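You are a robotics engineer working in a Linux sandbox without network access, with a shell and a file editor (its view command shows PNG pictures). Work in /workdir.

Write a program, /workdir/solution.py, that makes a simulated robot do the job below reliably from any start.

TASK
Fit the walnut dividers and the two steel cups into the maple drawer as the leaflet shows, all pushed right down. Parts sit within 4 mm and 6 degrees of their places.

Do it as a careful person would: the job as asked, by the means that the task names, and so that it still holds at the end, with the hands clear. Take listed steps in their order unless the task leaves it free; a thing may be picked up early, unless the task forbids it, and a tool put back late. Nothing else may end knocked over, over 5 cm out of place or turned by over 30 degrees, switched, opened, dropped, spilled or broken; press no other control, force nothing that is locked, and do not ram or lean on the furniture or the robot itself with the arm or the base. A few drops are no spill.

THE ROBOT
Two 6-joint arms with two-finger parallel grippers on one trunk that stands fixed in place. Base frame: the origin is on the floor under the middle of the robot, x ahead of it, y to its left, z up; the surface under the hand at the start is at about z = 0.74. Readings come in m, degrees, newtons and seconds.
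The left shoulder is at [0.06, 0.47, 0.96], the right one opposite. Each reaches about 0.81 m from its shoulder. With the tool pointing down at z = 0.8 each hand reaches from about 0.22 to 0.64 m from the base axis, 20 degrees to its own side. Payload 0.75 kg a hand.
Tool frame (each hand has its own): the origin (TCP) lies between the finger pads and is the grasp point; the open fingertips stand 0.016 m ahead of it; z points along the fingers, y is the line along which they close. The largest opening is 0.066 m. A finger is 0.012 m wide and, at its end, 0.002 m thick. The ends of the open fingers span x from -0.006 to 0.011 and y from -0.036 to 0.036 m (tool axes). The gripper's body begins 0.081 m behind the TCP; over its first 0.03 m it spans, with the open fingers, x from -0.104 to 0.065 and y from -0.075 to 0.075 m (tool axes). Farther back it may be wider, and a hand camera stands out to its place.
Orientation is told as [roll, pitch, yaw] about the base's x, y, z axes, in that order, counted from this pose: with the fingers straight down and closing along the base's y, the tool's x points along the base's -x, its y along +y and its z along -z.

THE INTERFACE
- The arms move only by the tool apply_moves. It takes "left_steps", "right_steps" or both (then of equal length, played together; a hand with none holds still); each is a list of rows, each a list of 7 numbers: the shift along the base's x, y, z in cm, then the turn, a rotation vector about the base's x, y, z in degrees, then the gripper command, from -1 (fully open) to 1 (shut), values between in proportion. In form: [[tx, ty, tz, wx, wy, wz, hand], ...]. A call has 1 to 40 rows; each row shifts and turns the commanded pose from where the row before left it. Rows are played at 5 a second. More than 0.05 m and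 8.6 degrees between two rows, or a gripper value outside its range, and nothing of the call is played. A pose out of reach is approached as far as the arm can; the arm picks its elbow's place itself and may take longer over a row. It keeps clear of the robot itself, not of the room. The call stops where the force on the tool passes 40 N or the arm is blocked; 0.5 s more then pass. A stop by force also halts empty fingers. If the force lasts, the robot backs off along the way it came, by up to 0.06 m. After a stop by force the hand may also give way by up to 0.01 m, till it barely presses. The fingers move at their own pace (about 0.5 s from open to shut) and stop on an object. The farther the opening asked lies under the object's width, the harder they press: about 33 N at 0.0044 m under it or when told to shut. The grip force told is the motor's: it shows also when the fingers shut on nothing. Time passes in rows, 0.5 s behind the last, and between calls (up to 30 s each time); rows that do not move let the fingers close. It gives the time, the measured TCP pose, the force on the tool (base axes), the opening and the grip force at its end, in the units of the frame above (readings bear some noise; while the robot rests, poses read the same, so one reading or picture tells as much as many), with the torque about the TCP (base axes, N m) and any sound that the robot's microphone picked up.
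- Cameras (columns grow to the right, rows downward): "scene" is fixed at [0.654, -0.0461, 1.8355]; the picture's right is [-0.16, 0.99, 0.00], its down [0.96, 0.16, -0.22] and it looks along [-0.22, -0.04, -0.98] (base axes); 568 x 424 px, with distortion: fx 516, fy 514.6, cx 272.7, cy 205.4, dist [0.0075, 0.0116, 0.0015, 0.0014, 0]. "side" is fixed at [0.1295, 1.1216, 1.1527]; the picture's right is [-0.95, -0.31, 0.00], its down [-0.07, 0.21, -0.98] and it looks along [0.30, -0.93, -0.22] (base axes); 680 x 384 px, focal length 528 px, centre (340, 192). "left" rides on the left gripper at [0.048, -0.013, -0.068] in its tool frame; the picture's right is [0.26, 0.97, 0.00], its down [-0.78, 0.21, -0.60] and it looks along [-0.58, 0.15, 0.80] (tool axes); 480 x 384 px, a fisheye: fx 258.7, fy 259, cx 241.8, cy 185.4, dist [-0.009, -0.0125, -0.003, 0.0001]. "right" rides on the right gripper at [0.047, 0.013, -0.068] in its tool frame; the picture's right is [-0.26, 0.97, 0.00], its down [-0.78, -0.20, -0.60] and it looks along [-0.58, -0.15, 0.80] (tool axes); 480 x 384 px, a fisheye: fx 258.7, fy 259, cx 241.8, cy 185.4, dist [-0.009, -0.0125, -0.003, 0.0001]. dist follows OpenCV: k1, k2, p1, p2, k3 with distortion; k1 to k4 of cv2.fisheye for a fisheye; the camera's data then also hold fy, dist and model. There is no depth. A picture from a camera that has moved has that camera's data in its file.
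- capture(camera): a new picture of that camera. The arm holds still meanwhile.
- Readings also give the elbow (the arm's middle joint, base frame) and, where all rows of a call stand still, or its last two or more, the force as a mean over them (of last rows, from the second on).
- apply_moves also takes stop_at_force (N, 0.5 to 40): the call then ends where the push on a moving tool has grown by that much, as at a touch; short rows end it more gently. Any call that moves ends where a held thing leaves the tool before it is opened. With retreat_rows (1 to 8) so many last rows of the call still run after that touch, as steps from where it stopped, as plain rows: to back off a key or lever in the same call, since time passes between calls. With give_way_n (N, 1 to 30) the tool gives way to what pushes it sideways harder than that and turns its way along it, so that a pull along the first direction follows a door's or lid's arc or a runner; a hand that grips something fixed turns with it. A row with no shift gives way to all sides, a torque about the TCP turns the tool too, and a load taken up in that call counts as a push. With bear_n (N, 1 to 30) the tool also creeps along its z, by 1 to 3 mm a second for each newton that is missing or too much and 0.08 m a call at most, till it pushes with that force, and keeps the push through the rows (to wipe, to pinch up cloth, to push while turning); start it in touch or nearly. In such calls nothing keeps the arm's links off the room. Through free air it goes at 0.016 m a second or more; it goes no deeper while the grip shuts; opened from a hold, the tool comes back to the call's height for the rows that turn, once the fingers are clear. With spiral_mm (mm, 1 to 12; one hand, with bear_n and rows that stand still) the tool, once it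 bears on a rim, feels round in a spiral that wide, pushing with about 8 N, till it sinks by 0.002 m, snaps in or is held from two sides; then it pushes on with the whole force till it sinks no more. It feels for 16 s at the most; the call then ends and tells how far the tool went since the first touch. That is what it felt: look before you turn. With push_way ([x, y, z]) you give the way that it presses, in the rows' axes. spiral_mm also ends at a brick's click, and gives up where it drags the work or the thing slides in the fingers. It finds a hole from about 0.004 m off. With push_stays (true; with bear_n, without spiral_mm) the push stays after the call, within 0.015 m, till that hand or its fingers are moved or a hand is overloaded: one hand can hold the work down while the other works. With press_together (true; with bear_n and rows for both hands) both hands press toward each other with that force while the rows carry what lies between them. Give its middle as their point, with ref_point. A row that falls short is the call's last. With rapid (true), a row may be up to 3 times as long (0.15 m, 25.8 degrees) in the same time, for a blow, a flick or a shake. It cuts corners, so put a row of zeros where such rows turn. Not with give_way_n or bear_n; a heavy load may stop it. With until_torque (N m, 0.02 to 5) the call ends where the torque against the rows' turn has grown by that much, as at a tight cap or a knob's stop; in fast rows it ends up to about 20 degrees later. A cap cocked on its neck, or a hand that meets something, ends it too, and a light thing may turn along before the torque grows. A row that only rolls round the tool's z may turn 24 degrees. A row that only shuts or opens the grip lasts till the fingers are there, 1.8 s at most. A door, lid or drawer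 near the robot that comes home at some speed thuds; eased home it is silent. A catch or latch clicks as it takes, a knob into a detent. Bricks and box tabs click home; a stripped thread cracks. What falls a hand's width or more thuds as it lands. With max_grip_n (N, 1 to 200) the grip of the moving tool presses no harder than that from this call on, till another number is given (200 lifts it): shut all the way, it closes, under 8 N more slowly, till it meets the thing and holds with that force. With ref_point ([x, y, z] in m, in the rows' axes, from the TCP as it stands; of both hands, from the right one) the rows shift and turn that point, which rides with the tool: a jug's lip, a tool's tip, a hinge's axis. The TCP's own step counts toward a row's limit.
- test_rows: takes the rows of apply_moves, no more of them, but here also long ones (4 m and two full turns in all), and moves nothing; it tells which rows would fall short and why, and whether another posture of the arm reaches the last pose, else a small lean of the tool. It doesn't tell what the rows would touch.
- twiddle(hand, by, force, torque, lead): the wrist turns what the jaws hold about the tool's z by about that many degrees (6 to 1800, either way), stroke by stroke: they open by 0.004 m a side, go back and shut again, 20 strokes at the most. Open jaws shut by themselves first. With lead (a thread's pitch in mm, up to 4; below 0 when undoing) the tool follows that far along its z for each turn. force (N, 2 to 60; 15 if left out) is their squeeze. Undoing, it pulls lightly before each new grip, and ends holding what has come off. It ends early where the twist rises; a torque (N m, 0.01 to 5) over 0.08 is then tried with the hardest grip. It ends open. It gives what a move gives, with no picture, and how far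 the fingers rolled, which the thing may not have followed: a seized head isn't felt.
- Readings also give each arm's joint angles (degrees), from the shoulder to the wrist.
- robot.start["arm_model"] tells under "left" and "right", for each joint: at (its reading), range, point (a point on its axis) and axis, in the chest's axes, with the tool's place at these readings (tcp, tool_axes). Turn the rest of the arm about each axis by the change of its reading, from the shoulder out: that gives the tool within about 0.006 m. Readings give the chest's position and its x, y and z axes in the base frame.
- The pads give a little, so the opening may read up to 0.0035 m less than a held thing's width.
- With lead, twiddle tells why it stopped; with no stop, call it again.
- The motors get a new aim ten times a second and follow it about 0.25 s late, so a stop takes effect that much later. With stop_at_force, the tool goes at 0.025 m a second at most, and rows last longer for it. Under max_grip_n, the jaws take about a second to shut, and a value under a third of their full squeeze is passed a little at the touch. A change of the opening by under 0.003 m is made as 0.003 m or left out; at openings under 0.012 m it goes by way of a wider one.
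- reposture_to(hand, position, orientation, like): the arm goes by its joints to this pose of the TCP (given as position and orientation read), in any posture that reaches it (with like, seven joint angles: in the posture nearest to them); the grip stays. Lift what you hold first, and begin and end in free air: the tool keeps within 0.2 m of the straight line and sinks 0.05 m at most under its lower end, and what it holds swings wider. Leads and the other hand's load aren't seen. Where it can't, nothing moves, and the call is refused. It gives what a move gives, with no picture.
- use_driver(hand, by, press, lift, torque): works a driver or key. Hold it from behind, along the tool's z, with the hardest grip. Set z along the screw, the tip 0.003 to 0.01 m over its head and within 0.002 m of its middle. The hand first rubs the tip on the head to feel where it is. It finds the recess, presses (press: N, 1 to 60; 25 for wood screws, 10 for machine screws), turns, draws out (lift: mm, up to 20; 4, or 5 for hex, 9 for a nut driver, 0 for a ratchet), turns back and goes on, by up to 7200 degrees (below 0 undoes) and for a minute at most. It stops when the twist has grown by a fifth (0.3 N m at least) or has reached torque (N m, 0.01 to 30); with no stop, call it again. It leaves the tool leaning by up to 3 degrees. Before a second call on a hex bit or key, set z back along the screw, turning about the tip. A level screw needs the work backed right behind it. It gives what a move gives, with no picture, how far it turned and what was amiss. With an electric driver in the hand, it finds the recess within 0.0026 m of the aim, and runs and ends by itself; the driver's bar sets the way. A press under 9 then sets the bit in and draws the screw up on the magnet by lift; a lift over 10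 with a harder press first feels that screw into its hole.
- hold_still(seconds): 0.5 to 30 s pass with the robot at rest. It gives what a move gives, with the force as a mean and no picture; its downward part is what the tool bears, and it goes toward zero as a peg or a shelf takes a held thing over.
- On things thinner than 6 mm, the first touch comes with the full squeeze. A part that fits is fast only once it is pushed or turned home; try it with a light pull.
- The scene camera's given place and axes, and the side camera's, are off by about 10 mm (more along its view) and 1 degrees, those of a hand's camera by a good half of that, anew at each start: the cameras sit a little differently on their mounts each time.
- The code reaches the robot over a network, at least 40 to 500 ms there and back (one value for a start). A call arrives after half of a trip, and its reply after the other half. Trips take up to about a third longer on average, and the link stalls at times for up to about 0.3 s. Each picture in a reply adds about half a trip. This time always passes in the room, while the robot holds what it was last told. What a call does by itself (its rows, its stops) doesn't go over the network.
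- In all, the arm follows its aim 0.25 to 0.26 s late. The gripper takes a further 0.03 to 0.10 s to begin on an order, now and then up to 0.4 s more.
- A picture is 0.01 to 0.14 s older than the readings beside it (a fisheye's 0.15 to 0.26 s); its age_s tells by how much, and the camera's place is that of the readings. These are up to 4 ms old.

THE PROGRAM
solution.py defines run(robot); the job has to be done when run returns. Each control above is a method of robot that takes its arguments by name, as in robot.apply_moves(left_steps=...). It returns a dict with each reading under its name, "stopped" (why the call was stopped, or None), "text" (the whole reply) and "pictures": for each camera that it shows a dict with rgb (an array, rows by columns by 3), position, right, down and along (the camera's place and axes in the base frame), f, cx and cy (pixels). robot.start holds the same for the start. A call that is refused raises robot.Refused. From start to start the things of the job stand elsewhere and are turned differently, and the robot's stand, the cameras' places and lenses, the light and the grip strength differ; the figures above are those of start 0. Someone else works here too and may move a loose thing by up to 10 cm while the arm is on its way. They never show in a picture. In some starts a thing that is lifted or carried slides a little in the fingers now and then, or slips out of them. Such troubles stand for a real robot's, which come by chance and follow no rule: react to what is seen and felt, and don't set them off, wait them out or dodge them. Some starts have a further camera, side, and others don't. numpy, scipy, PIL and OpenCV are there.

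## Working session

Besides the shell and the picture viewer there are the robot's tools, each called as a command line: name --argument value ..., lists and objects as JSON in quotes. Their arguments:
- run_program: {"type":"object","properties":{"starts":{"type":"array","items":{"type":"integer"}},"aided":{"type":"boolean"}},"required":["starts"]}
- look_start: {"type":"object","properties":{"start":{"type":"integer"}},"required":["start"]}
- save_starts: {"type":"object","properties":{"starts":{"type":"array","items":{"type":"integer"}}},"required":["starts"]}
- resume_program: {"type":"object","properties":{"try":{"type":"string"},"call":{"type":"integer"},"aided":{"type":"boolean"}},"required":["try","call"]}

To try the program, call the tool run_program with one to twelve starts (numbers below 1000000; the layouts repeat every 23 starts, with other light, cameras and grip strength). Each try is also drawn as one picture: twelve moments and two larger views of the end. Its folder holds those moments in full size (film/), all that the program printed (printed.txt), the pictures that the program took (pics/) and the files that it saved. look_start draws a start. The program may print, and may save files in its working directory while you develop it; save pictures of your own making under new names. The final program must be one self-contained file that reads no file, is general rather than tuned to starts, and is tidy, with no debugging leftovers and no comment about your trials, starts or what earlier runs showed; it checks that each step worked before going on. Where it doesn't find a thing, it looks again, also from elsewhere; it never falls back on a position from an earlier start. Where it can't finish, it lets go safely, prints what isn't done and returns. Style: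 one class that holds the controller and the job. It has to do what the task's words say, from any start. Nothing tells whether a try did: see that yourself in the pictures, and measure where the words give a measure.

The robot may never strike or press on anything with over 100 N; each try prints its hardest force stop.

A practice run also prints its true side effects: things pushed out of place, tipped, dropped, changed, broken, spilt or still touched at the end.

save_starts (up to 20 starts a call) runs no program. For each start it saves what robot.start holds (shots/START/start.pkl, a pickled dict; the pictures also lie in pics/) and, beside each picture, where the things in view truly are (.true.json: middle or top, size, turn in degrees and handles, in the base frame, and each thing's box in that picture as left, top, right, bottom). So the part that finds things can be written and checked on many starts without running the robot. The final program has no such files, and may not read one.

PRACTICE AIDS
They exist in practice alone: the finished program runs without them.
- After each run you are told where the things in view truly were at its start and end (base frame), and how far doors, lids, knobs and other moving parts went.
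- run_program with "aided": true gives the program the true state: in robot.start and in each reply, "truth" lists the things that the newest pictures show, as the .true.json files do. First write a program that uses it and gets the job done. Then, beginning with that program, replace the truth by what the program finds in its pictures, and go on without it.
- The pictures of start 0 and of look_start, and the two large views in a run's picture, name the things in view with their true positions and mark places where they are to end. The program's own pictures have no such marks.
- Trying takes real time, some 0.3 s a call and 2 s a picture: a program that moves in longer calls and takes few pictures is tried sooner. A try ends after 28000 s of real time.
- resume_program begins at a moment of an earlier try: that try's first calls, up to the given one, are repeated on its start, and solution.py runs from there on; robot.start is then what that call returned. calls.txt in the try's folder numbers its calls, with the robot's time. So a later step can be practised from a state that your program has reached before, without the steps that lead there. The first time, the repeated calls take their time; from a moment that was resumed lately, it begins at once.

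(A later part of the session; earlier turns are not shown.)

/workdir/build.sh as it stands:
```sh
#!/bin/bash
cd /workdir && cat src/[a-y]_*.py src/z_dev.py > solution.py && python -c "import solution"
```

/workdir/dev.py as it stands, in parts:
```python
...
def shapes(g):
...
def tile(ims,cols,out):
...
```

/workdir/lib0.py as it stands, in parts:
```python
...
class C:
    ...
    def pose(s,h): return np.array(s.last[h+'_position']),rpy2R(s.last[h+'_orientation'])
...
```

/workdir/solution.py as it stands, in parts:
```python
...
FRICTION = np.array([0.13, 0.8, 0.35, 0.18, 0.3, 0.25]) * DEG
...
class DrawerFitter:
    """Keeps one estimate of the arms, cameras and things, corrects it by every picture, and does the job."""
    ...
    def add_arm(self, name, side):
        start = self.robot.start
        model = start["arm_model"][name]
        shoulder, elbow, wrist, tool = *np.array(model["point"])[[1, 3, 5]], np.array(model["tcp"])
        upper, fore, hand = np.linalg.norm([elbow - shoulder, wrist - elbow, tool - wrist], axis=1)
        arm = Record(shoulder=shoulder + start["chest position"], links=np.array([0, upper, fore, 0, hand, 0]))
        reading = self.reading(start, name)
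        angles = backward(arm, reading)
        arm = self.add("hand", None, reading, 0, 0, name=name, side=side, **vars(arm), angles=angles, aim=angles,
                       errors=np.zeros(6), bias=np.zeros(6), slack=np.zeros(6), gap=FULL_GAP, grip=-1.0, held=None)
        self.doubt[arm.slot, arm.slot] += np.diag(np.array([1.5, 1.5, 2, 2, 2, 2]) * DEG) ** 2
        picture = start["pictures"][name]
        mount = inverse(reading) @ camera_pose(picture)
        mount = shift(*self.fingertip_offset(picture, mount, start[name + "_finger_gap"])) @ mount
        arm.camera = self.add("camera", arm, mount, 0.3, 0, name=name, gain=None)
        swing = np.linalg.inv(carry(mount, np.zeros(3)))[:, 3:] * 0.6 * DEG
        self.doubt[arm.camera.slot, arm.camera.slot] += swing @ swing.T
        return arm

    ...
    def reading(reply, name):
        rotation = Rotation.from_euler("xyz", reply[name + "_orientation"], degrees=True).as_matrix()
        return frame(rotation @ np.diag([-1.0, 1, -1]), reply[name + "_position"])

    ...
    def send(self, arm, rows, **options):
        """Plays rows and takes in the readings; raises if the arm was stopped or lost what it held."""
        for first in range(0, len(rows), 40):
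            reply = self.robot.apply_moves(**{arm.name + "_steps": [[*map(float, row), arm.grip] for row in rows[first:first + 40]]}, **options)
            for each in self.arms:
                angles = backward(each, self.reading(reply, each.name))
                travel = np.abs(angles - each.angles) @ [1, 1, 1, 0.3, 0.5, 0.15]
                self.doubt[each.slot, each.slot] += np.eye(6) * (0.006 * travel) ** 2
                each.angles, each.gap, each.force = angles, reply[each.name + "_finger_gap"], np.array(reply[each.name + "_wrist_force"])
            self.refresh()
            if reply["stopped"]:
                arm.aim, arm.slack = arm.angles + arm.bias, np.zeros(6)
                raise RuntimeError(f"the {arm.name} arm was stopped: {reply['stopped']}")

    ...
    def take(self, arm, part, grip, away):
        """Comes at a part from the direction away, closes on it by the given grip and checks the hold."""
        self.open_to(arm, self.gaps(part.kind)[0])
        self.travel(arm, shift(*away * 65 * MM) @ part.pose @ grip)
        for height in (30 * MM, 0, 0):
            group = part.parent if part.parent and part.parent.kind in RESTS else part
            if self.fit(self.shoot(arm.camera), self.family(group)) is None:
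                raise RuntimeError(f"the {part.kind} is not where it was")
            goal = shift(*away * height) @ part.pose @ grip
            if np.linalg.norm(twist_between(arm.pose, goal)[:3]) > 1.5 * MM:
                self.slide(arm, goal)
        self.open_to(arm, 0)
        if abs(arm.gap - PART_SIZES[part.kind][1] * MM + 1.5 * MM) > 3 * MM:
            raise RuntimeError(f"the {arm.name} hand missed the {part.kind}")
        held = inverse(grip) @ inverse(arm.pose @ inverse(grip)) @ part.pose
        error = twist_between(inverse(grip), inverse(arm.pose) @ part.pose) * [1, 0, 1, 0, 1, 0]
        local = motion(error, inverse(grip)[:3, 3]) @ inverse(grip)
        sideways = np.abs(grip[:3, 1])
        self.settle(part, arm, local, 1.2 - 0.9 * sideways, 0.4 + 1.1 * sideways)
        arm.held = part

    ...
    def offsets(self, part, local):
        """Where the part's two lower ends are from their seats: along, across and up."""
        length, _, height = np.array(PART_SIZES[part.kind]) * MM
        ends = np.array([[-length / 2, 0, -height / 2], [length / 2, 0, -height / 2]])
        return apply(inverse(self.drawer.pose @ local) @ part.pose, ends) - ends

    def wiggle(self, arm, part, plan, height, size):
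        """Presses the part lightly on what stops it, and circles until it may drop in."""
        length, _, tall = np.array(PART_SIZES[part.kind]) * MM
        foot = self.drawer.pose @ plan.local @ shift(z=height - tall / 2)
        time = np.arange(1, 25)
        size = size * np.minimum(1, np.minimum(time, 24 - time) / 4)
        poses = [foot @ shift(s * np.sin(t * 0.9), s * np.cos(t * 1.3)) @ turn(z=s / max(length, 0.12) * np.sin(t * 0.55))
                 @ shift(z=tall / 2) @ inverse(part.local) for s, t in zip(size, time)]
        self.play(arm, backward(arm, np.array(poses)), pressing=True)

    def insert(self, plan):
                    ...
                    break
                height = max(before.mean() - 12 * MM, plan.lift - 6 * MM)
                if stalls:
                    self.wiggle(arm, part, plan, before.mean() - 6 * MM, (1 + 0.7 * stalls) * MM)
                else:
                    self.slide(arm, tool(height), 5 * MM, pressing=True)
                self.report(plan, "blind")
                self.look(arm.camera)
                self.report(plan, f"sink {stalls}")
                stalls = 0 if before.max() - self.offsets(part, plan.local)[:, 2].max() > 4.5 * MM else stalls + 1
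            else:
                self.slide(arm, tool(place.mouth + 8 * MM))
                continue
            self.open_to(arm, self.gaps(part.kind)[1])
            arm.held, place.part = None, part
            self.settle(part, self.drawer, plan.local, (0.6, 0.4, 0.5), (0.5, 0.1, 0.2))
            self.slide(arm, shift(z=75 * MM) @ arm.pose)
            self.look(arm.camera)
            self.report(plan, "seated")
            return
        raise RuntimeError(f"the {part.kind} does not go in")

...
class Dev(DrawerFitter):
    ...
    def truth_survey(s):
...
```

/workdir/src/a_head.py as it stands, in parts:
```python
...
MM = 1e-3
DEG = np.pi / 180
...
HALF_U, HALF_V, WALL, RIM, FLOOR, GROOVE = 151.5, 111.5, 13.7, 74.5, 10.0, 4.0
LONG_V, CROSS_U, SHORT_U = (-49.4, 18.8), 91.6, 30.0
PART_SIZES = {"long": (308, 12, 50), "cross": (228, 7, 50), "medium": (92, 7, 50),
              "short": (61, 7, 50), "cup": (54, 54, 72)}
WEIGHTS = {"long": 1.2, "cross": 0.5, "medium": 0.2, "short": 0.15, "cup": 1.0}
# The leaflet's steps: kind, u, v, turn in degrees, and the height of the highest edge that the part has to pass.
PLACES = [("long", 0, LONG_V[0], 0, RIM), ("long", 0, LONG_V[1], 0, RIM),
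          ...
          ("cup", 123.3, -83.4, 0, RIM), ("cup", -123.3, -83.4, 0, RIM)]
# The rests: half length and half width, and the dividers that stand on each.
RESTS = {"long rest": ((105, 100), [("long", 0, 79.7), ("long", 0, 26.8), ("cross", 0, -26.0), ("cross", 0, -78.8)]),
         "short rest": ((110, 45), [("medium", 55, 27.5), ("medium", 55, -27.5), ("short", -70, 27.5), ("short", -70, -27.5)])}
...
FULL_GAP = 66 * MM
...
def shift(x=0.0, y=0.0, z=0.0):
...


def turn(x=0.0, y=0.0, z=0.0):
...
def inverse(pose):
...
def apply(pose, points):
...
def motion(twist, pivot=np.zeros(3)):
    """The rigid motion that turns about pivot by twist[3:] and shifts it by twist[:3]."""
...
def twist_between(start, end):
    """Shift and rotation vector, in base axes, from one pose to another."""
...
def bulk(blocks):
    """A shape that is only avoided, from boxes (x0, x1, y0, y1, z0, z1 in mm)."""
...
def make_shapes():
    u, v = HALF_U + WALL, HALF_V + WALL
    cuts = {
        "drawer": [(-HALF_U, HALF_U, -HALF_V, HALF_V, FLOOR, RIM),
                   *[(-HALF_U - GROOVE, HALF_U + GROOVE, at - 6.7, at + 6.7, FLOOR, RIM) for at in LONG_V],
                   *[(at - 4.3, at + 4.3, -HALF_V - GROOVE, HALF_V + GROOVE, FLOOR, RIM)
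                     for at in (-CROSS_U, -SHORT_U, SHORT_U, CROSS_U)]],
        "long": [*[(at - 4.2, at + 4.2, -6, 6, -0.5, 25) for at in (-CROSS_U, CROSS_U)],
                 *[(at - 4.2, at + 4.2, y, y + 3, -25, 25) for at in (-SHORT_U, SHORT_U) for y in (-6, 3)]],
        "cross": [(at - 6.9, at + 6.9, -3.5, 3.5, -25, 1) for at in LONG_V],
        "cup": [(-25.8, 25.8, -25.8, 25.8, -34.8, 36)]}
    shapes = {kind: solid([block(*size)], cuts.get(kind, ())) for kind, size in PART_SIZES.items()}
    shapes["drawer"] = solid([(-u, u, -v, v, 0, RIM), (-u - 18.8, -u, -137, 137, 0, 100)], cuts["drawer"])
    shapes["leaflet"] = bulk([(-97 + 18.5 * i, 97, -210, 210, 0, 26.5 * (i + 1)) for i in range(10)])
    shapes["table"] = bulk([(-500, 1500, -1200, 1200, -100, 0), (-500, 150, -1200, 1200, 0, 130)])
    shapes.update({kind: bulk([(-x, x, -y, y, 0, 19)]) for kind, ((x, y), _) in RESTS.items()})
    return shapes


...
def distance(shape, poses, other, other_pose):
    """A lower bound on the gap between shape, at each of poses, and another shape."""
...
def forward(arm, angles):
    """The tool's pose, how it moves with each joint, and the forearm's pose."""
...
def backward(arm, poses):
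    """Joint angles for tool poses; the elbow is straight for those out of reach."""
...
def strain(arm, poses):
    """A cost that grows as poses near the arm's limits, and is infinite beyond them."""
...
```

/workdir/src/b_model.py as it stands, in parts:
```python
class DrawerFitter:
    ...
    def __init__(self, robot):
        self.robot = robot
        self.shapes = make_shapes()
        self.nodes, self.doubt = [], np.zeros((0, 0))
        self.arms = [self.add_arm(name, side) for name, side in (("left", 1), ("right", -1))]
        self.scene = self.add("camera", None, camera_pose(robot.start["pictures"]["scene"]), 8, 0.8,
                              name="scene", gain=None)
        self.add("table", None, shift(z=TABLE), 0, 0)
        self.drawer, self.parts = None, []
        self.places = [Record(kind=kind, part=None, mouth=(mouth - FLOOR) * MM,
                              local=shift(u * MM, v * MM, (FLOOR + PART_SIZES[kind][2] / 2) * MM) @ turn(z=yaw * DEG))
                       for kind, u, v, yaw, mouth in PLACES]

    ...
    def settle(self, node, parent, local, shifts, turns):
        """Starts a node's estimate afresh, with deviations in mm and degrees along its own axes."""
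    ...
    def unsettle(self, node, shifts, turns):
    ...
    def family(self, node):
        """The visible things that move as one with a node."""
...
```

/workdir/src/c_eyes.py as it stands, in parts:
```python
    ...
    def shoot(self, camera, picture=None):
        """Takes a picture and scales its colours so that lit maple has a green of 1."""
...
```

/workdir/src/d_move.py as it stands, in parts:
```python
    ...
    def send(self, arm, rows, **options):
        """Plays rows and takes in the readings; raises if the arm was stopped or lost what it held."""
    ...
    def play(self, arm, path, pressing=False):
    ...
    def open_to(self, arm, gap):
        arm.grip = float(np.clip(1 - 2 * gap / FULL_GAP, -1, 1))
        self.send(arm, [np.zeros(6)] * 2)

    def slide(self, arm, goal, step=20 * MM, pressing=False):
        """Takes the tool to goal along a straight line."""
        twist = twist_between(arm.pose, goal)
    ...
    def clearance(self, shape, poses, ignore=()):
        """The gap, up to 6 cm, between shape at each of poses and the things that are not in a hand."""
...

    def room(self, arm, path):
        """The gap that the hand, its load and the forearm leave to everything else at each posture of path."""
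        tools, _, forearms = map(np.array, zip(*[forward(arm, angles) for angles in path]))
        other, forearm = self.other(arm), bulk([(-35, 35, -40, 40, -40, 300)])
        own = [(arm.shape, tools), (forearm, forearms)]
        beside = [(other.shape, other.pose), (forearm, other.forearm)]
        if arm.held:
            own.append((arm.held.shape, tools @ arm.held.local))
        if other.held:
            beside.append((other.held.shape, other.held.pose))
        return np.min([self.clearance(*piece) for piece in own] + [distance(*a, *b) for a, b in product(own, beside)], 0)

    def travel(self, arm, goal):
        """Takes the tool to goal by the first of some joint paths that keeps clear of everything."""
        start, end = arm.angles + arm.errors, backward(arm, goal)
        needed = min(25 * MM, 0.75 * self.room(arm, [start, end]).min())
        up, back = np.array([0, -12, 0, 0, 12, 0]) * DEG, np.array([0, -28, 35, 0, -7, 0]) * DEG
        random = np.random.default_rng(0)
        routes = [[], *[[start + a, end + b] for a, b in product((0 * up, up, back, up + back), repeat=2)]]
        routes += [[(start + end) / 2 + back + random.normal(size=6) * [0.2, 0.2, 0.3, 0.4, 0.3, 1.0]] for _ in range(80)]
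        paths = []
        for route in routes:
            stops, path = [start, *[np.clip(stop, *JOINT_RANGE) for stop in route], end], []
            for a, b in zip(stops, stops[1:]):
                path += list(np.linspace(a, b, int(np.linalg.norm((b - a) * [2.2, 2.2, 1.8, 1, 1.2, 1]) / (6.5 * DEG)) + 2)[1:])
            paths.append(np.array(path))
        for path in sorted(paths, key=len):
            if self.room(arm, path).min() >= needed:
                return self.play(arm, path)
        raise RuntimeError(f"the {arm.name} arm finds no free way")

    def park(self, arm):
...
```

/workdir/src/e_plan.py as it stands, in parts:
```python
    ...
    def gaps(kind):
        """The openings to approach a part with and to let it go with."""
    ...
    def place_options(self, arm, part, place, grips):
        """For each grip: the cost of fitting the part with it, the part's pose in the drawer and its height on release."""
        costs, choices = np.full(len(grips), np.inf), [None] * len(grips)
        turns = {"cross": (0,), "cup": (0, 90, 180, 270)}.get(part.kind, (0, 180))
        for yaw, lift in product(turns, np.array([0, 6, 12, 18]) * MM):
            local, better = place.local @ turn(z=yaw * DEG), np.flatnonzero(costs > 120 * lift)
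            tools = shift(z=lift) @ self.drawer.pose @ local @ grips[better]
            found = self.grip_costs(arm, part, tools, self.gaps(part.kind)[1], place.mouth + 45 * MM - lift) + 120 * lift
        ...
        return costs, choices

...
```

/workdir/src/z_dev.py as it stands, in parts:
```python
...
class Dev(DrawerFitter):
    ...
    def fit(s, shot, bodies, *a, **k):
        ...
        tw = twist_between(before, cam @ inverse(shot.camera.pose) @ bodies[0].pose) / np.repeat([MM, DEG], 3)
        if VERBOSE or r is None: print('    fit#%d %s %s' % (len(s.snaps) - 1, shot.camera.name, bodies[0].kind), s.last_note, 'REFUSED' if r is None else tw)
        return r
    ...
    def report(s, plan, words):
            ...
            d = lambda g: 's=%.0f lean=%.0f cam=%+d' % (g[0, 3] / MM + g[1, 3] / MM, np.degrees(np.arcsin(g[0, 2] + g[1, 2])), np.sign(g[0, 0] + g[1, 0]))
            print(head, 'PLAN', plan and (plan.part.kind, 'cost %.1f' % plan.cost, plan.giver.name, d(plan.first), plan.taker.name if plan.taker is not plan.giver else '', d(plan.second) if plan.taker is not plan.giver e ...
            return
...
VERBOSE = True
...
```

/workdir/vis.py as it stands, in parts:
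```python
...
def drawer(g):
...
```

```bash
cd /workdir; python - <<'EOF'
p='src/d_move.py'; s=open(p).read()
old=s[s.index("    def room(self"):s.index("    def travel(self")]
new='''    def apart(self, arm, path, drop=0.0):
        """The gap between the two arms at each posture of path, with the other one so much lower."""
        other = self.other(arm)
        beside = self.pieces(other, [other.angles + other.errors])
        return np.min([distance(*own, shape, shift(z=-drop) @ poses[0])
                       for own, (shape, poses) in product(self.pieces(arm, path), beside)], 0)

    def pieces(self, arm, path):
        """The shapes of the hand, the forearm and the load, with their poses along path."""
        tools, _, forearms = map(np.array, zip(*[forward(arm, angles) for angles in path]))
        load = [(arm.held.shape, tools @ arm.held.local)] if arm.held else []
        return [(arm.shape, tools), (self.shapes["forearm"], forearms), *load]

    def room(self, arm, path):
        """The gap that an arm leaves to everything else at each posture of path."""
        return np.min([self.clearance(*piece) for piece in self.pieces(arm, path)] + [self.apart(arm, path)], 0)

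'''
s=s.replace(old,new)
s+='''
    def watch(self, arm, target, facing, drop=0.0):
        """Takes an arm's camera to where it sees target along facing or against it, clear of the other arm's way down."""
        eye = shift(*arm.camera.local[:3, 3]) @ turn(y=-20 * DEG)
        options = np.array(list(product(np.arange(0, 360, 15), (25, 38, 50), (0, 30, 150, 180, 210, 330), (0.2, 0.25, 0.31))))
        angles = np.c_[options[:, 0], 90 + options[:, 1], options[:, 2]]
        sights = np.tile(np.eye(4), (len(options), 1, 1))
        sights[:, :3, :3] = Rotation.from_euler("ZYZ", angles, degrees=True).as_matrix()
        sights[:, :3, 3] = target - options[:, 3:] * sights[:, :3, 2]
        tools = np.concatenate([sights @ inverse(eye), arm.pose[None]])
        sights, postures = tools @ eye, backward(arm, tools)
        lines = target - sights[:, :3, 3]
        ranges = np.linalg.norm(lines, axis=1)
        costs = (strain(arm, tools) + 4 * (1 - np.abs(lines @ facing) / ranges) + 8 * np.abs(ranges - 0.2) + 2 * np.abs(sights[:, 2, 1])
                 + 20 * (1 - (lines * sights[:, :3, 2]).sum(1) / ranges) + 0.15 * np.linalg.norm(postures - arm.angles, axis=1))
        costs[-1] -= 0.6
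        for index in np.argsort(costs)[:min(150, np.isfinite(costs).sum())]:
            posture = postures[index:index + 1]
            if min(self.room(arm, posture), self.apart(arm, posture, drop), self.apart(arm, posture, drop / 2)) > 35 * MM:
                if index < len(options):
                    self.open_to(arm, FULL_GAP)
                    self.travel(arm, tools[index])
                return
        self.park(arm)
'''
s=s.replace('''        arm.grip = float(np.clip(1 - 2 * gap / FULL_GAP, -1, 1))
        self.send(arm, [np.zeros(6)] * 2)
''','''        grip = float(np.clip(1 - 2 * gap / FULL_GAP, -1, 1))
        if grip != arm.grip:
            arm.grip = grip
            self.send(arm, [np.zeros(6)] * 2)
''')
s=s.replace('''        start, end = arm.angles + arm.errors, backward(arm, goal)
        needed =''','''        start, end = arm.angles + arm.errors, backward(arm, goal)
        other = self.other(arm)
        if not other.held and min(self.apart(arm, [end]), self.apart(arm, [end], -0.1), self.apart(arm, [(start + end) / 2])) < 40 * MM:
            self.park(other)
        needed =''')
open(p,'w').write(s)
p='src/a_head.py'; s=open(p).read()
s=s.replace('''    shapes.update({kind: bulk''','''    shapes["forearm"] = bulk([(-35, 35, -40, 40, -40, 300)])
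    shapes.update({kind: bulk''')
open(p,'w').write(s)
p='src/e_plan.py'; s=open(p).read()
s=s.replace("np.array([0, 6, 12, 18]) * MM","np.array([0, 5, 10, 14, 18, 24]) * MM")
open(p,'w').write(s)
EOF
cat > src/f_job.py <<'EOF'
    # The job.

    def look(self, arm, slip=1.0):
        """Fits the drawer and the part in an arm's hand to the pictures of both hands; tells whether the part was seen."""
        self.unsettle(self.drawer, (0.2, 0.2, 0), (0, 0, 0.05))
        if arm.held:
            across = np.abs(arm.held.local[1, :3])
            self.unsettle(arm.held, 0.1 + slip * (1 - across), 0.1 + 1.5 * slip * across)
        seen = False
        for camera in (self.other(arm).camera, arm.camera):
            shot = self.shoot(camera)
            self.fit(shot, self.family(self.drawer))
            seen |= bool(arm.held) and self.fit(shot, [arm.held]) is not None
        return seen

    def take(self, arm, part, grip, away):
        """Comes at a part from the direction away, closes on it by the given grip and checks the hold."""
        self.open_to(arm, self.gaps(part.kind)[0])
        self.travel(arm, shift(*away * 65 * MM) @ part.pose @ grip)
        for height in (28 * MM, 0, 0):
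            group = part.parent if part.parent and part.parent.kind in RESTS else part
            if self.fit(self.shoot(arm.camera), self.family(group)) is None:
                raise RuntimeError(f"the {part.kind} is not where it was")
            goal = shift(*away * height) @ part.pose @ grip
            if np.linalg.norm(twist_between(arm.pose, goal)[:3]) > 2 * MM:
                self.slide(arm, goal)
        self.open_to(arm, 0)
        if abs(arm.gap - PART_SIZES[part.kind][1] * MM + 1.5 * MM) > 3 * MM:
            raise RuntimeError(f"the {arm.name} hand missed the {part.kind}")
        error = twist_between(inverse(grip), inverse(arm.pose) @ part.pose) * [1, 0, 1, 0, 1, 0]
        local = motion(error, inverse(grip)[:3, 3]) @ inverse(grip)
        across = np.abs(grip[:3, 1])
        self.settle(part, arm, local, 1.2 - 0.9 * across, 0.4 + 1.1 * across)
        arm.held = part

    def hand_over(self, plan):
        giver, taker, part = plan.giver, plan.taker, plan.part
        self.travel(giver, plan.meeting @ inverse(part.local))
        self.unsettle(part, (2, 0, 2), (0, 2, 0))
        self.take(taker, part, plan.second, -(part.pose @ plan.second)[:3, 2])
        giver.held = None
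        self.open_to(giver, self.gaps(part.kind)[1] + 6 * MM)
        self.slide(giver, giver.pose @ shift(z=-70 * MM))
        self.park(giver)

    def offsets(self, part, local):
        """Where the part's two lower ends are from their seats: along, across and up."""
        length, _, height = np.array(PART_SIZES[part.kind]) * MM
        ends = np.array([[-length / 2, 0, -height / 2], [length / 2, 0, -height / 2]])
        return apply(inverse(self.drawer.pose @ local) @ part.pose, ends) - ends

    def wiggle(self, arm, part, plan, height, size):
        """Presses the part lightly on what stops it, and circles until it may drop in."""
        length, _, tall = np.array(PART_SIZES[part.kind]) * MM
        foot = self.drawer.pose @ plan.local @ shift(z=height - tall / 2)
        time = np.arange(1, 25)
        size = size * np.minimum(1, np.minimum(time, 24 - time) / 4)
        poses = [foot @ shift(s * np.sin(t * 0.9), s * np.cos(t * 1.3)) @ turn(z=s / max(length, 0.12) * np.sin(t * 0.55))
                 @ shift(z=tall / 2) @ inverse(part.local) for s, t in zip(size, time)]
        self.play(arm, backward(arm, np.array(poses)), pressing=True)

    def insert(self, plan):
        arm, part, place = plan.taker, plan.part, plan.place

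        def tool(height):
            return self.drawer.pose @ plan.local @ shift(z=height) @ inverse(part.local)

        self.travel(arm, tool(place.mouth + 40 * MM))
        mouth = self.drawer.pose @ plan.local @ shift(z=place.mouth)
        self.watch(self.other(arm), mouth[:3, 3], mouth[:3, 1], place.mouth + 45 * MM)
        self.look(arm, 3)
        for _ in range(4):
            for height in (14 * MM, 4 * MM):
                self.slide(arm, tool(place.mouth + height), 10 * MM)
                self.look(arm)
                self.report(plan, "hover")
            stalls = 0
            while stalls < 4:
                before = self.offsets(part, plan.local)[:, 2]
                if before.mean() < plan.lift + 1.5 * MM:
                    break
                if stalls:
                    self.wiggle(arm, part, plan, before.max() - 6 * MM, (1 + 0.6 * stalls) * MM)
                else:
                    gate = max(gate for gate in (*place.gates, -1) if gate < before.max() + 3 * MM)
                    self.slide(arm, tool(max(before.mean() - 20 * MM, gate - 6 * MM, plan.lift - 4 * MM)), 5 * MM, pressing=True)
                self.look(arm)
                self.report(plan, f"sink {stalls}")
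                after = self.offsets(part, plan.local)[:, 2].max()
                caught = any(-3 * MM < after - gate < 2 * MM for gate in place.gates)
                stalls = stalls + 1 if caught or before.max() - after < 3 * MM else 0
            else:
                self.slide(arm, tool(place.mouth + 20 * MM), 10 * MM)
                self.look(arm, 2)
                continue
            self.open_to(arm, self.gaps(part.kind)[1])
            arm.held, place.part, place.local = None, part, plan.local
            self.settle(part, self.drawer, plan.local, (0.6, 0.4, 2), (0.5, 0.7, 0.2))
            self.slide(arm, shift(z=75 * MM) @ arm.pose)
            self.look(arm)
            self.report(plan, "seated")
            return
        raise RuntimeError(f"the {part.kind} does not go in")

    def report(self, plan, words):
        pass

    def fit_next(self, kind):
        plan = self.plan([part for part in self.parts if part.kind == kind and part.parent is not self.drawer],
                         [place for place in self.places if place.kind == kind and not place.part])
        self.report(plan, "plan")
        self.take(plan.giver, plan.part, plan.first, np.array([0, 0, 1.0]))
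        self.slide(plan.giver, shift(z=70 * MM) @ plan.giver.pose)
        if plan.taker is not plan.giver:
            self.hand_over(plan)
        self.insert(plan)

    def run(self):
        self.survey()
        for place in self.places:
            self.fit_next(place.kind)
        for arm in self.arms:
            self.park(arm)

EOF
python - <<'EOF'
p='/workdir/src/b_model.py'; s=open(p).read()
s=s.replace("""Record(kind=kind, part=None, mouth=(mouth - FLOOR) * MM,""","""Record(kind=kind, part=None, mouth=gates[0] * MM, gates=np.array(gates) * MM,""").replace("for kind, u, v, yaw, mouth in PLACES","for kind, u, v, yaw, gates in PLACES")
open(p,'w').write(s)
p='/workdir/src/a_head.py'; s=open(p).read()
old=s[s.index("# The leaflet's steps"):s.index("# The rests:")]
new='''# The leaflet's steps: kind, u, v, turn in degrees, and the heights over its seat at which the part meets an edge.
PLACES = [("long", 0, LONG_V[0], 0, [64.5]), ("long", 0, LONG_V[1], 0, [64.5]),
          ("cross", CROSS_U, 0, 90, [64.5, 50, 24]), ("cross", -CROSS_U, 0, 90, [64.5, 50, 24]),
          ("medium", SHORT_U, 68.6, 90, [64.5, 50]), ("medium", -SHORT_U, 68.6, 90, [64.5, 50]),
          ("short", SHORT_U, -15.3, 90, [50]), ("short", -SHORT_U, -83.9, 90, [64.5, 50]),
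          ("cup", 123.3, -83.4, 0, [64.5, 50]), ("cup", -123.3, -83.4, 0, [64.5, 50])]
'''
s=s.replace(old,new); open(p,'w').write(s)
p='/workdir/src/z_dev.py'; s=open(p).read()
s=s.replace("if VERBOSE or r is None: print('    fit#%d %s %s' % (len(s.snaps) - 1, shot.camera.name, bodies[0].kind), s.last_note, 'REFUSED' if r is None else tw)",
 "if VERBOSE or r is None: print('    fit#%d %s %s' % (len(s.snaps) - 1, shot.camera.name, bodies[0].kind), s.last_note, 'REFUSED' if r is None else tw)")
s=s.replace("'lift', plan.lift / MM,","'lift %.0f' % (plan.lift / MM),")
open(p,'w').write(s)
EOF
./build.sh; cat t_plan.py
```

```text
import sys,json,pickle,time; from solution import *
import solution; solution.VERBOSE=False
def mk(s):
    st=pickle.load(open(f'shots/{s}/start.pkl','rb')); st['truth']=json.load(open(f'shots/{s}/pics/000_scene.true.json'))
    return Dev(Record(start=st))
if __name__=='__main__':
  for s in map(int,sys.argv[1:]):
    j=mk(s); j.truth_survey(); print('== start',s,[np.degrees(a.errors) for a in j.arms])
    for place in j.places:
        t0=time.time()
        plan=j.plan([p for p in j.parts if p.kind==place.kind and p.parent is not j.drawer],[p for p in j.places if p.kind==place.kind and not p.part])
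        j.robot.time=time.time()-t0; j.report(plan,'plan')
        if plan: plan.place.part=plan.part; j.settle(plan.part,j.drawer,plan.local,0,0)
```

```bash
cd /workdir; cat > t_mock.py <<'EOF'
import sys, json, pickle, time, traceback; from solution import *
import solution; solution.VERBOSE = False
class Mock:
    def __init__(s, st):
        s.start = st; s.pose = {n: DrawerFitter.reading(st, n) for n in ('left', 'right')}; s.gap = dict(left=.066, right=.066); s.t = 0; s.width = 0
    def apply_moves(s, **k):
        for n in s.pose:
            for r in k.get(n + '_steps', []):
                assert np.linalg.norm(r[:3]) <= 5 and np.linalg.norm(r[3:6]) <= 8.6, r
                s.pose[n] = motion(np.r_[np.array(r[:3]) / 100, np.radians(r[3:6])], s.pose[n][:3, 3]) @ s.pose[n]; s.t += .2
                s.gap[n] = max((1 - r[6]) / 2 * .066, s.width)
        s.t += 1; o = dict(stopped=None, time=s.t, text='')
        for n in s.pose:
            o[n + '_position'] = s.pose[n][:3, 3]; o[n + '_orientation'] = Rotation.from_matrix(s.pose[n][:3, :3] @ np.diag([-1., 1, -1])).as_euler('xyz', degrees=True)
            o[n + '_finger_gap'] = s.gap[n]; o[n + '_wrist_force'] = [0, 0, 0]; o[n + '_gripper_force'] = 30
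        return o
class M(Dev):
    blind = False
    def shoot(s, camera, picture=None):
        if s.blind: s.robot.pics += 1; return None
        return super().shoot(camera, picture)
    def fit(s, shot, bodies, *a, **k):
        return np.ones(len(bodies)) if s.blind else super().fit(shot, bodies, *a, **k)
    def take(s, arm, part, *a):
        s.robot.robot.width = PART_SIZES[part.kind][1] * MM - MM; return super().take(arm, part, *a)
    def report(s, plan, words):
        if words == 'plan' and (V or plan is None): super().report(plan, words)
        if words == 'plan' and plan: s.log.append('%s:%s%s%.1f/%.0f' % (plan.part.kind[:2], plan.giver.name[0], plan.taker.name[0], plan.cost, plan.lift / MM))
    def watch(s, arm, target, facing, *a):
        super().watch(arm, target, facing, *a); l = target - arm.camera.pose[:3, 3]; d = np.linalg.norm(l)
        s.log[-1] += '(%.0f,%.0f)' % (d * 100, np.degrees(np.arccos(abs(l @ facing) / d)))
def mk(s):
    st = pickle.load(open(f'shots/{s}/start.pkl', 'rb')); st['truth'] = json.load(open(f'shots/{s}/pics/000_scene.true.json'))
    return M(Mock(st))
V = '-v' in sys.argv
if __name__ == '__main__':
    solution.FRICTION[:] = 1e-6
    for s in [int(a) for a in sys.argv[1:] if a != '-v'] or range(23):
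        j = mk(s); j.log = []; t0 = time.time()
        import io, contextlib
        with contextlib.redirect_stdout(io.StringIO()): j.truth_survey()
        j.blind = True; j.survey = lambda: 0
        try: j.run()
        except Exception as e: j.log.append('FAIL ' + repr(e) + ' ' + '>'.join(f.name for f in traceback.extract_tb(e.__traceback__)[2:]))
        print(s, 'sim %.0f pics %d cpu %.0f' % (j.robot.time, j.robot.pics, time.time() - t0), ' '.join(j.log), flush=True)
EOF
export OMP_NUM_THREADS=1 OPENBLAS_NUM_THREADS=1; (python t_mock.py $(seq 0 11) > tmp/m1.txt 2>&1 &) ; python t_mock.py $(seq 12 22) > tmp/m2.txt 2>&1; sleep 15; cat tmp/m1.txt tmp/m2.txt
```

```text
[192 558s] PLAN None
0 sim 558 pics 184 cpu 21 lo:rr0.0/0(25,25) lo:rr0.3/0(31,20) cr:rr0.2/0(25,25) cr:rr2.7/0(20,30) me:lr4.0/0(25,28) me:lr4.8/5(25,25) sh:ll4.0/10(25,25) sh:lr6.5/10(25,25) cu:ll3.1/18(20,37) FAIL AttributeError("'NoneType' object has no attribute 'giver'") fit_next
1 sim 581 pics 206 cpu 14 lo:rr1.4/0(25,25) lo:rl4.9/0(20,28) cr:rr0.4/0(25,25) cr:rl4.0/0(25,25) me:ll0.2/0(25,25) me:ll1.0/0(25,25) sh:ll0.2/0(25,25) sh:ll0.2/0(25,25) cu:ll2.6/18(25,25) cu:ll3.3/18(25,25)
[203 583s] PLAN None
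2 sim 583 pics 189 cpu 19 lo:rr0.3/0(25,25) lo:rr1.0/0(31,20) cr:rr0.2/0(25,25) cr:rl4.1/0(25,25) me:lr4.5/0(25,28) me:lr6.1/5(25,25) sh:ll2.4/0(25,25) sh:lr6.5/10(25,25) cu:ll3.7/18(20,36) FAIL AttributeError("'NoneType' object has no attribute 'giver'") fit_next
3 sim 537 pics 186 cpu 21 lo:rr0.8/0(25,25) lo:rr2.6/0(31,20) cr:rr0.3/0(25,25) cr:rl3.8/0(25,25) me:lr6.0/0(25,29) me:ll6.5/18(20,25) sh:ll0.7/0(25,25) sh:ll6.0/18(20,29) cu:ll2.8/18(20,25) cu:lr7.6/18 FAIL RuntimeError('the right arm finds no free way') fit_next>hand_over>take>take>travel
4 sim 598 pics 204 cpu 13 lo:rr1.3/0(25,25) lo:rl4.7/0(20,29) cr:rr0.5/0(25,25) cr:rl3.7/0(25,25) me:ll1.1/0(25,25) me:ll6.1/18(25,25) sh:ll0.2/0(25,25) sh:ll1.3/0(25,25) cu:ll2.6/18(31,25) cu:ll3.6/18(20,25)
5 sim 565 pics 203 cpu 13 lo:rr0.5/0(25,38) lo:rr0.8/0(25,25) cr:rr0.1/0(25,25) cr:rl3.7/0(25,25) me:ll0.1/0(25,25) me:ll0.8/0(25,25) sh:ll0.1/0(25,25) sh:ll0.1/0(25,25) cu:ll2.5/18(25,30) cu:ll2.8/18(25,37)
6 sim 637 pics 209 cpu 16 lo:rr1.3/0(25,25) lo:rl4.9/0(20,27) cr:rr0.5/0(25,25) cr:rl3.8/0(25,25) me:ll0.0/0(25,25) me:ll0.0/0(25,25) sh:ll0.1/0(25,25) sh:ll2.0/0(25,25) cu:ll2.5/18(25,31) cu:lr8.2/18(25,25)
7 sim 601 pics 206 cpu 17 lo:rr0.2/0(25,28) lo:rr0.4/0(31,22) cr:rr0.2/0(25,25) cr:rl3.7/0(25,25) me:ll1.1/0(25,25) me:lr4.6/0(25,25) sh:ll0.1/0(25,25) sh:ll1.5/0(25,25) cu:ll2.5/18(25,30) cu:ll3.9/18(20,37)
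8 sim 622 pics 204 cpu 18 lo:rr0.5/0(25,25) lo:rr1.0/0(31,20) cr:rr0.1/0(25,25) cr:rl3.7/0(25,25) me:ll3.0/0(25,25) me:lr4.6/0(25,25) sh:ll0.4/0(25,25) sh:ll4.7/10(25,25) cu:ll2.5/18(25,28) cu:ll4.4/18(25,25)
9 sim 576 pics 200 cpu 18 lo:rr0.2/0(25,26) lo:rr0.8/0(31,20) cr:rr0.1/0(25,26) cr:rl3.7/0(25,26) me:ll4.1/5(25,26) me:lr4.5/0(25,26) sh:ll0.5/0(25,26) sh:ll6.4/24(20,34) cu:ll2.5/18(25,26) cu:ll4.7/18(20,26)
12 sim 655 pics 209 cpu 14 lo:rl4.9/0(20,26) lo:rl4.9/0(20,26) cr:rr1.8/0(25,26) cr:rl4.1/0(25,26) me:ll0.5/0(25,34) me:ll3.2/0(25,34) sh:ll0.2/0(25,26) sh:ll0.6/0(25,26) cu:ll2.5/18(25,33) cu:ll4.1/18(20,26)
13 sim 656 pics 199 cpu 14 lo:rr3.4/0(25,25) lo:rl8.8/0(20,25) cr:rr1.3/0(25,25) cr:rl5.7/0(25,31) me:ll7.0/18(25,31) me:lr9.6/24(20,27) sh:ll0.9/0(25,25) sh:ll6.6/24(25,25) cu:ll3.1/18(25,25) cu:ll7.5/14(20,25)
14 sim 605 pics 204 cpu 18 lo:rr0.1/0(25,25) lo:rr0.5/0(25,25) cr:rr0.2/0(25,25) cr:rl3.7/0(25,25) me:ll1.4/0(25,25) me:lr4.0/0(25,25) sh:ll0.2/0(25,25) sh:ll2.9/5(25,25) cu:ll3.0/18(20,25) cu:ll4.0/18(25,27)
15 sim 629 pics 204 cpu 18 lo:rr0.9/0(25,25) lo:rr2.9/0(31,20) cr:rr0.2/0(25,25) cr:rl4.0/0(25,25) me:ll2.6/0(25,25) me:lr6.4/10(25,25) sh:ll0.2/0(25,25) sh:ll2.0/0(25,25) cu:ll2.8/18(25,30) cu:ll3.8/18(25,25)
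16 sim 573 pics 204 cpu 17 lo:rr0.6/0(25,25) lo:rr1.5/0(31,20) cr:rr0.1/0(25,25) cr:rl4.1/0(25,25) me:ll1.0/0(25,25) me:lr5.4/5(25,25) sh:ll0.2/0(25,25) sh:ll1.5/0(25,25) cu:ll2.9/18(25,25) cu:ll4.1/18(20,25)
17 sim 400 pics 131 cpu 20 lo:rr0.0/0(25,31) lo:rr0.0/0(31,25) cr:rr0.2/0(25,25) cr:rr0.6/0(25,25) me:lr3.9/0(25,27) me:lr4.0/0(25,25) sh:lr6.2/10 FAIL RuntimeError('the right arm finds no free way') fit_next>hand_over>take>take>travel
18 sim 296 pics 104 cpu 12 lo:rr0.1/0(25,28) lo:rr0.0/0(25,25) cr:rr0.2/0(25,25) cr:rr2.3/0(25,25) me:ll2.7/0(20,30) me:lr4.2/0 FAIL RuntimeError('the right arm finds no free way') fit_next>hand_over>take>take>travel
19 sim 222 pics 83 cpu 11 lo:rr0.0/0(25,26) lo:rr0.2/0(31,20) cr:rr0.2/0(25,26) cr:rr1.8/0(25,26) me:lr3.9/0 FAIL RuntimeError('the right arm finds no free way') fit_next>hand_over>take>take>travel
20 sim 582 pics 206 cpu 14 lo:rr0.1/0(25,25) lo:rr0.4/0(31,20) cr:rr0.2/0(25,25) cr:rl3.7/0(25,25) me:ll1.2/0(25,25) me:lr4.0/0(25,25) sh:ll0.1/0(25,25) sh:ll2.6/0(25,25) cu:ll2.5/18(25,25) cu:ll3.8/18(20,40)
21 sim 398 pics 144 cpu 13 lo:rr0.1/0(25,25) lo:rr0.3/0(31,20) cr:rr0.2/0(25,25) cr:rr2.1/0(20,27) me:ll0.1/0(25,25) me:ll1.6/0(25,25) sh:ll1.0/0(25,25) sh:lr6.7/10 FAIL RuntimeError('the right arm finds no free way') fit_next>hand_over>take>take>travel
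[52 145s] PLAN None
22 sim 145 pics 59 cpu 4 lo:rr0.9/0(25,25) lo:rr4.3/0(25,25) cr:rr0.2/0(25,25) FAIL AttributeError("'NoneType' object has no attribute 'giver'") fit_next
```

run_program --starts '[5,1]' --aided true

```text
start 5: the program ran to its end; ended at 690 s after 451 calls; force stops 0; side effects: none; picture: runs/009_start5/film.png
truly, at the start (base frame, m): maple drawer middle [0.389, 0.06, 0.79], turned -92.0 degrees; long divider middle [0.422, -0.181, 0.771], turned 3.0 degrees; notched cross divider middle [0.427, -0.287, 0.771], turned 3.0 degrees; medium divider middle [0.445, 0.292, 0.771], turned 0.0 degrees; short divider middle [0.32, 0.292, 0.771], turned 0.0 degrees; square steel cup middle [0.569, 0.305, 0.776], turned -27.0 degrees; long divider middle [0.425, -0.234, 0.771], turned 3.0 degrees; notched cross divider middle [0.43, -0.34, 0.771], turned 3.0 degrees; medium divider middle [0.445, 0.347, 0.771], turned 0.0 degrees; short divider middle [0.32, 0.347, 0.771], turned 0.0 degrees; square steel cup middle [0.559, 0.398, 0.776], turned -90.0 degrees; short divider rest middle [0.39, 0.32, 0.749], turned -90.0 degrees; long divider rest middle [0.426, -0.261, 0.749], turned -87.0 degrees
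truly, at the end (base frame, m): maple drawer middle [0.389, 0.06, 0.79], turned -92.0 degrees; long divider middle [0.34, 0.045, 0.774], turned -92.0 degrees; notched cross divider middle [0.386, -0.048, 0.774], turned -2.0 degrees; medium divider middle [0.457, 0.01, 0.774], turned 178.0 degrees; short divider middle [0.307, 0.076, 0.774], turned -2.0 degrees; square steel cup middle [0.31, 0.17, 0.785], turned -92.0 degrees; long divider middle [0.408, 0.042, 0.774], turned -92.0 degrees; notched cross divider middle [0.392, 0.134, 0.774], turned -2.0 degrees; medium divider middle [0.459, 0.07, 0.774], turned -2.0 degrees; short divider middle [0.372, 0.013, 0.774], turned 178.0 degrees; square steel cup middle [0.302, -0.077, 0.785], turned 88.0 degrees; short divider rest middle [0.39, 0.319, 0.749], turned -90.0 degrees
0/510 [ 4.7 -2.   2.  -0.4 -0.6 -0.4]
    fit#400 left cup 163/201 [ 0.1 -0.4 -0.9  0.3 -0.  -0.2]
    fit#401 right drawer 593/735 [ 0.4  0.1  0.   0.  -0.  -0.1]
    fit#402 right cup 57/76 [ 0.1  0.6  0.3 -0.4  0.  -0. ]
    fit#403 left drawer 344/447 [ 0.5 -0.4  0.4 -0.1 -0.  -0. ]
    fit#404 left cup 153/201 [-0.  -0.3 -0.6  0.4  0.1 -0.1]
[428 649s] hover   [ 2.  -0.3 77.8] [ 2.  -0.4 77.8] F [ 2.1 -5.2  0.2] inhand [ 1.6 -0.2 -3.8 -0.4 -0.2  0.2]
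    fit#405 right drawer 576/730 [-0.5  0.2  0.1  0.   0.   0. ]
    fit#406 right cup 50/74 [-0.  -0.2  1.1 -0.5  0.   0. ]
    fit#407 left drawer 353/454 [-0.1  0.2  0.2 -0.   0.   0. ]
    fit#408 left cup 147/199 [-0.1 -0.2 -0.8  0.2  0.1 -0.1]
[431 652s] hover   [-1.1  0.6 70.1] [-1.1  0.6 69.7] F [ 0.2 -1.3  0.5] inhand [ 1.9 -0.1 -4.1 -0.5  0.2  0.3]
    fit#409 right drawer 576/724 [-0.2 -0.2 -0.2 -0.   0.   0. ]
    fit#410 right cup 40/62 [-0.   0.2  0.4  0.2  0.   0. ]
    fit#411 left drawer 363/462 [-0.1  0.  -0.1 -0.   0.   0. ]
    fit#412 left cup 159/201 [-0.1 -0.1 -0.7  0.2  0.  -0. ]
[434 654s] sink 0  [ 2.   0.6 56. ] [ 2.   0.6 56.5] F [-0.4  2.   1. ] inhand [ 1.7 -0.  -3.9 -0.6 -0.1  0.3]
    fit#413 right drawer 560/717 [ 0.  -0.  -0.1  0.  -0.   0. ]
    fit#414 right cup 35/48 [-0.  -0.1  0.7 -0.2  0.  -0. ]
    fit#415 left drawer 379/457 [ 0.2  0.1  0.3 -0.  -0.  -0. ]
    fit#416 left cup 148/199 [-0.  -0.1 -0.8  0.1  0.  -0. ]
[437 657s] sink 0  [ 1.5  0.6 43.8] [ 1.5  0.6 43.7] F [ 0.2 -0.8  1.8] inhand [ 1.8  0.  -3.9 -0.7 -0.   0.4]
    fit#417 right drawer 524/698 [ 0.1  0.  -0.   0.  -0.  -0. ]
    fit#418 right cup 30/40 [-0.   0.1  0.7 -0.3  0.  -0. ]
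    fit#419 left drawer 378/431 [ 0.1  0.1  0.3 -0.  -0.   0. ]
    fit#420 left cup 142/199 [-0.  -0.2 -0.7  0.3  0.  -0. ]
[440 660s] sink 0  [ 1.9  0.4 26.3] [ 1.9  0.5 26.2] F [-0.5 -0.7  0.8] inhand [ 1.7  0.1 -3.9 -0.8 -0.1  0.4]
    fit#421 right drawer 545/695 [ 0.1 -0.1 -0.1  0.  -0.   0. ]
    fit#422 right cup 30/37 [-0.   0.3  0.9 -0.5  0.  -0. ]
    fit#423 left drawer 395/436 [ 0.1 -0.2  0.1 -0.  -0.   0. ]
    fit#424 left cup 131/198 [-0.  -0.1 -0.9  0.6  0.  -0. ]
[443 663s] sink 0  [ 0.4 -0.9 19.1] [ 0.4 -1.2 18.8] F [-0.5  2.6  1.3] inhand [ 1.6  0.1 -3.8 -0.8 -0.2  0.4]
    fit#425 right drawer 610/783 [-0.1  0.1  0.1  0.  -0.   0. ]
    fit#426 left drawer 631/853 [-0.7 -0.  -0.8  0.1  0.1 -0.1]
[447 667s] seated  [-0.2  0.1  1.4] [-0.2  0.   1.5] F [ 1.2 -2.5 -1.7] inhand 
real 892 cpu 106 pics 237

start 1: the program ran to its end; ended at 287 s after 190 calls; force stops 0; side effects: none; picture: runs/009_start1/film.png
truly, at the start (base frame, m): maple drawer middle [0.437, 0.091, 0.79], turned -88.0 degrees; long divider middle [0.465, -0.158, 0.771], turned 3.0 degrees; notched cross divider middle [0.471, -0.264, 0.771], turned 3.0 degrees; medium divider middle [0.472, 0.34, 0.771], turned -4.0 degrees; short divider middle [0.348, 0.349, 0.771], turned -4.0 degrees; square steel cup middle [0.596, 0.337, 0.776], turned -102.0 degrees; long divider middle [0.468, -0.211, 0.771], turned 3.0 degrees; notched cross divider middle [0.474, -0.316, 0.771], turned 3.0 degrees; medium divider middle [0.476, 0.395, 0.771], turned -4.0 degrees; short divider middle [0.352, 0.404, 0.771], turned -4.0 degrees; square steel cup middle [0.678, 0.469, 0.776], turned -74.0 degrees; short divider rest middle [0.419, 0.371, 0.749], turned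 -94.0 degrees; long divider rest middle [0.469, -0.238, 0.749], turned -87.0 degrees; drawer leaflet middle [0.751, 0.036, 0.873], turned -87.0 degrees
truly, at the end (base frame, m): maple drawer middle [0.437, 0.091, 0.79], turned -88.0 degrees; long divider middle [0.389, 0.073, 0.774], turned 92.0 degrees; notched cross divider middle [0.441, -0.017, 0.774], turned 2.0 degrees; medium divider middle [0.472, 0.34, 0.771], turned -4.0 degrees; short divider middle [0.348, 0.349, 0.771], turned -4.0 degrees; square steel cup middle [0.596, 0.337, 0.776], turned -102.0 degrees; long divider middle [0.457, 0.075, 0.774], turned 92.0 degrees; notched cross divider middle [0.473, -0.309, 0.771], turned 3.0 degrees; medium divider middle [0.476, 0.395, 0.771], turned -4.0 degrees; short divider middle [0.352, 0.404, 0.771], turned -4.0 degrees; square steel cup middle [0.678, 0.469, 0.776], turned -74.0 degrees; long divider rest middle [0.469, -0.233, 0.749], turned -87.0 degrees; short divider rest middle [0.419, 0.371, 0.749], turned -94.0 degrees; drawer leaflet middle [0.751, 0.036, 0.873], turned -87.0 degrees
SED
    fit#168 right drawer 336/457 [ 0.4  0.3  0.2  0.  -0.   0. ]
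    fit#169 right cross 3/28 REFUSED
[171 263s] sink 1  [ 0.4 -2.  41.7] [ 0.4 -1.7 40.6] F [1.2 1.9 0.3] inhand [ 4.7 -0.4  7.   1.2  1.4  0.2]
    fit#170 left drawer 343/390 [-0.1  0.1  0.   0.  -0.   0. ]
    fit#171 left cross 112/138 [ 0.1 -0.2 -0.1 -0.1 -0.1 -0. ]
    fit#172 right drawer 232/423 REFUSED
    fit#173 right cross 3/25 REFUSED
[174 265s] sink 0  [-0.9 -2.3 23.3] [-0.9 -2.5 22.8] F [-0.4 -0.9  1.2] inhand [ 4.7 -0.5  7.   1.2  1.3  0.2]
    fit#174 left drawer 340/387 [ 0.3  0.1 -0.1  0.   0.  -0. ]
    fit#175 left cross 111/124 [-0.3 -0.2 -0.3 -0.1 -0.  -0.1]
    fit#176 right drawer 222/395 [-0.1  0.1  0.3 -0.  -0.   0.1]
    fit#177 right cross 1/21 REFUSED
[177 272s] sink 1  [ 0.3 -2.3 18.8] [ 0.3 -2.2 17.6] F [-1.5 -2.3  2.4] inhand [ 4.9 -0.5  7.   1.3  1.3  0.2]
    fit#178 left drawer 339/387 [ 0.1 -0.1  0.  -0.   0.  -0. ]
    fit#179 left cross 109/114 [ 0.2 -0.1 -0.1 -0.1  0.2 -0. ]
    fit#180 right drawer 186/302 [ 0.2 -0.   0.1  0.  -0.   0. ]
    fit#181 right cross 0/18 REFUSED
[180 274s] sink 0  [ 0.2 -2.   2.8] [ 0.2 -2.4  1.9] F [1.1 0.9 0.3] inhand [ 4.7 -0.5  7.1  1.5  1.4  0.2]
    fit#182 left drawer 338/382 [ 0.  -0.1  0.2 -0.   0.  -0. ]
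    fit#183 left cross 106/113 [-0.  -0.1  0.3 -0.1  0.1  0. ]
    fit#184 right drawer 180/292 [ 0.2  0.2  0.1  0.  -0.   0. ]
    fit#185 right cross 1/17 REFUSED
[183 276s] sink 0  [ 0.6 -1.9  1.2] [ 0.6 -2.7  0.6] F [-2.9 -4.1  2.9] inhand [ 4.6 -0.6  6.9  1.6  1.6  0.2]
    fit#186 left drawer 460/517 [ 0.  -0.1 -0.  -0.   0.  -0. ]
    fit#187 right drawer 373/497 [-1.1 -0.6 -1.4 -0.1  0.2 -0. ]
[187 280s] seated  [-0.1 -0.  -1.1] [-0.1 -0.1 -1.5] F [ 0.2  0.3 -2. ] inhand 
[187 280s] PLAN ('cross', 'cost 4.0', 'right', 's=70 lean=-15 cam=-1', 'left', 's=-10 lean=23 cam=-1', 'lift 0', array([-91.6,   0. ]))
    fit#188 right cross 0/45 REFUSED
Traceback (most recent call last):
  File "solution.py", line 988, in run
    try: job.run()
         ~~~~~~~^^
  File "solution.py", line 925, in run
    self.fit_next(place.kind)
    ~~~~~~~~~~~~~^^^^^^^^^^^^
  File "solution.py", line 916, in fit_next
    self.take(plan.giver, plan.part, plan.first, np.array([0, 0, 1.0]))
    ~~~~~~~~~^^^^^^^^^^^^^^^^^^^^^^^^^^^^^^^^^^^^^^^^^^^^^^^^^^^^^^^^^^
  File "solution.py", line 827, in take
    raise RuntimeError(f"the {part.kind} is not where it was")
RuntimeError: the cross is not where it was
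real 379 cpu 43 pics 101
```

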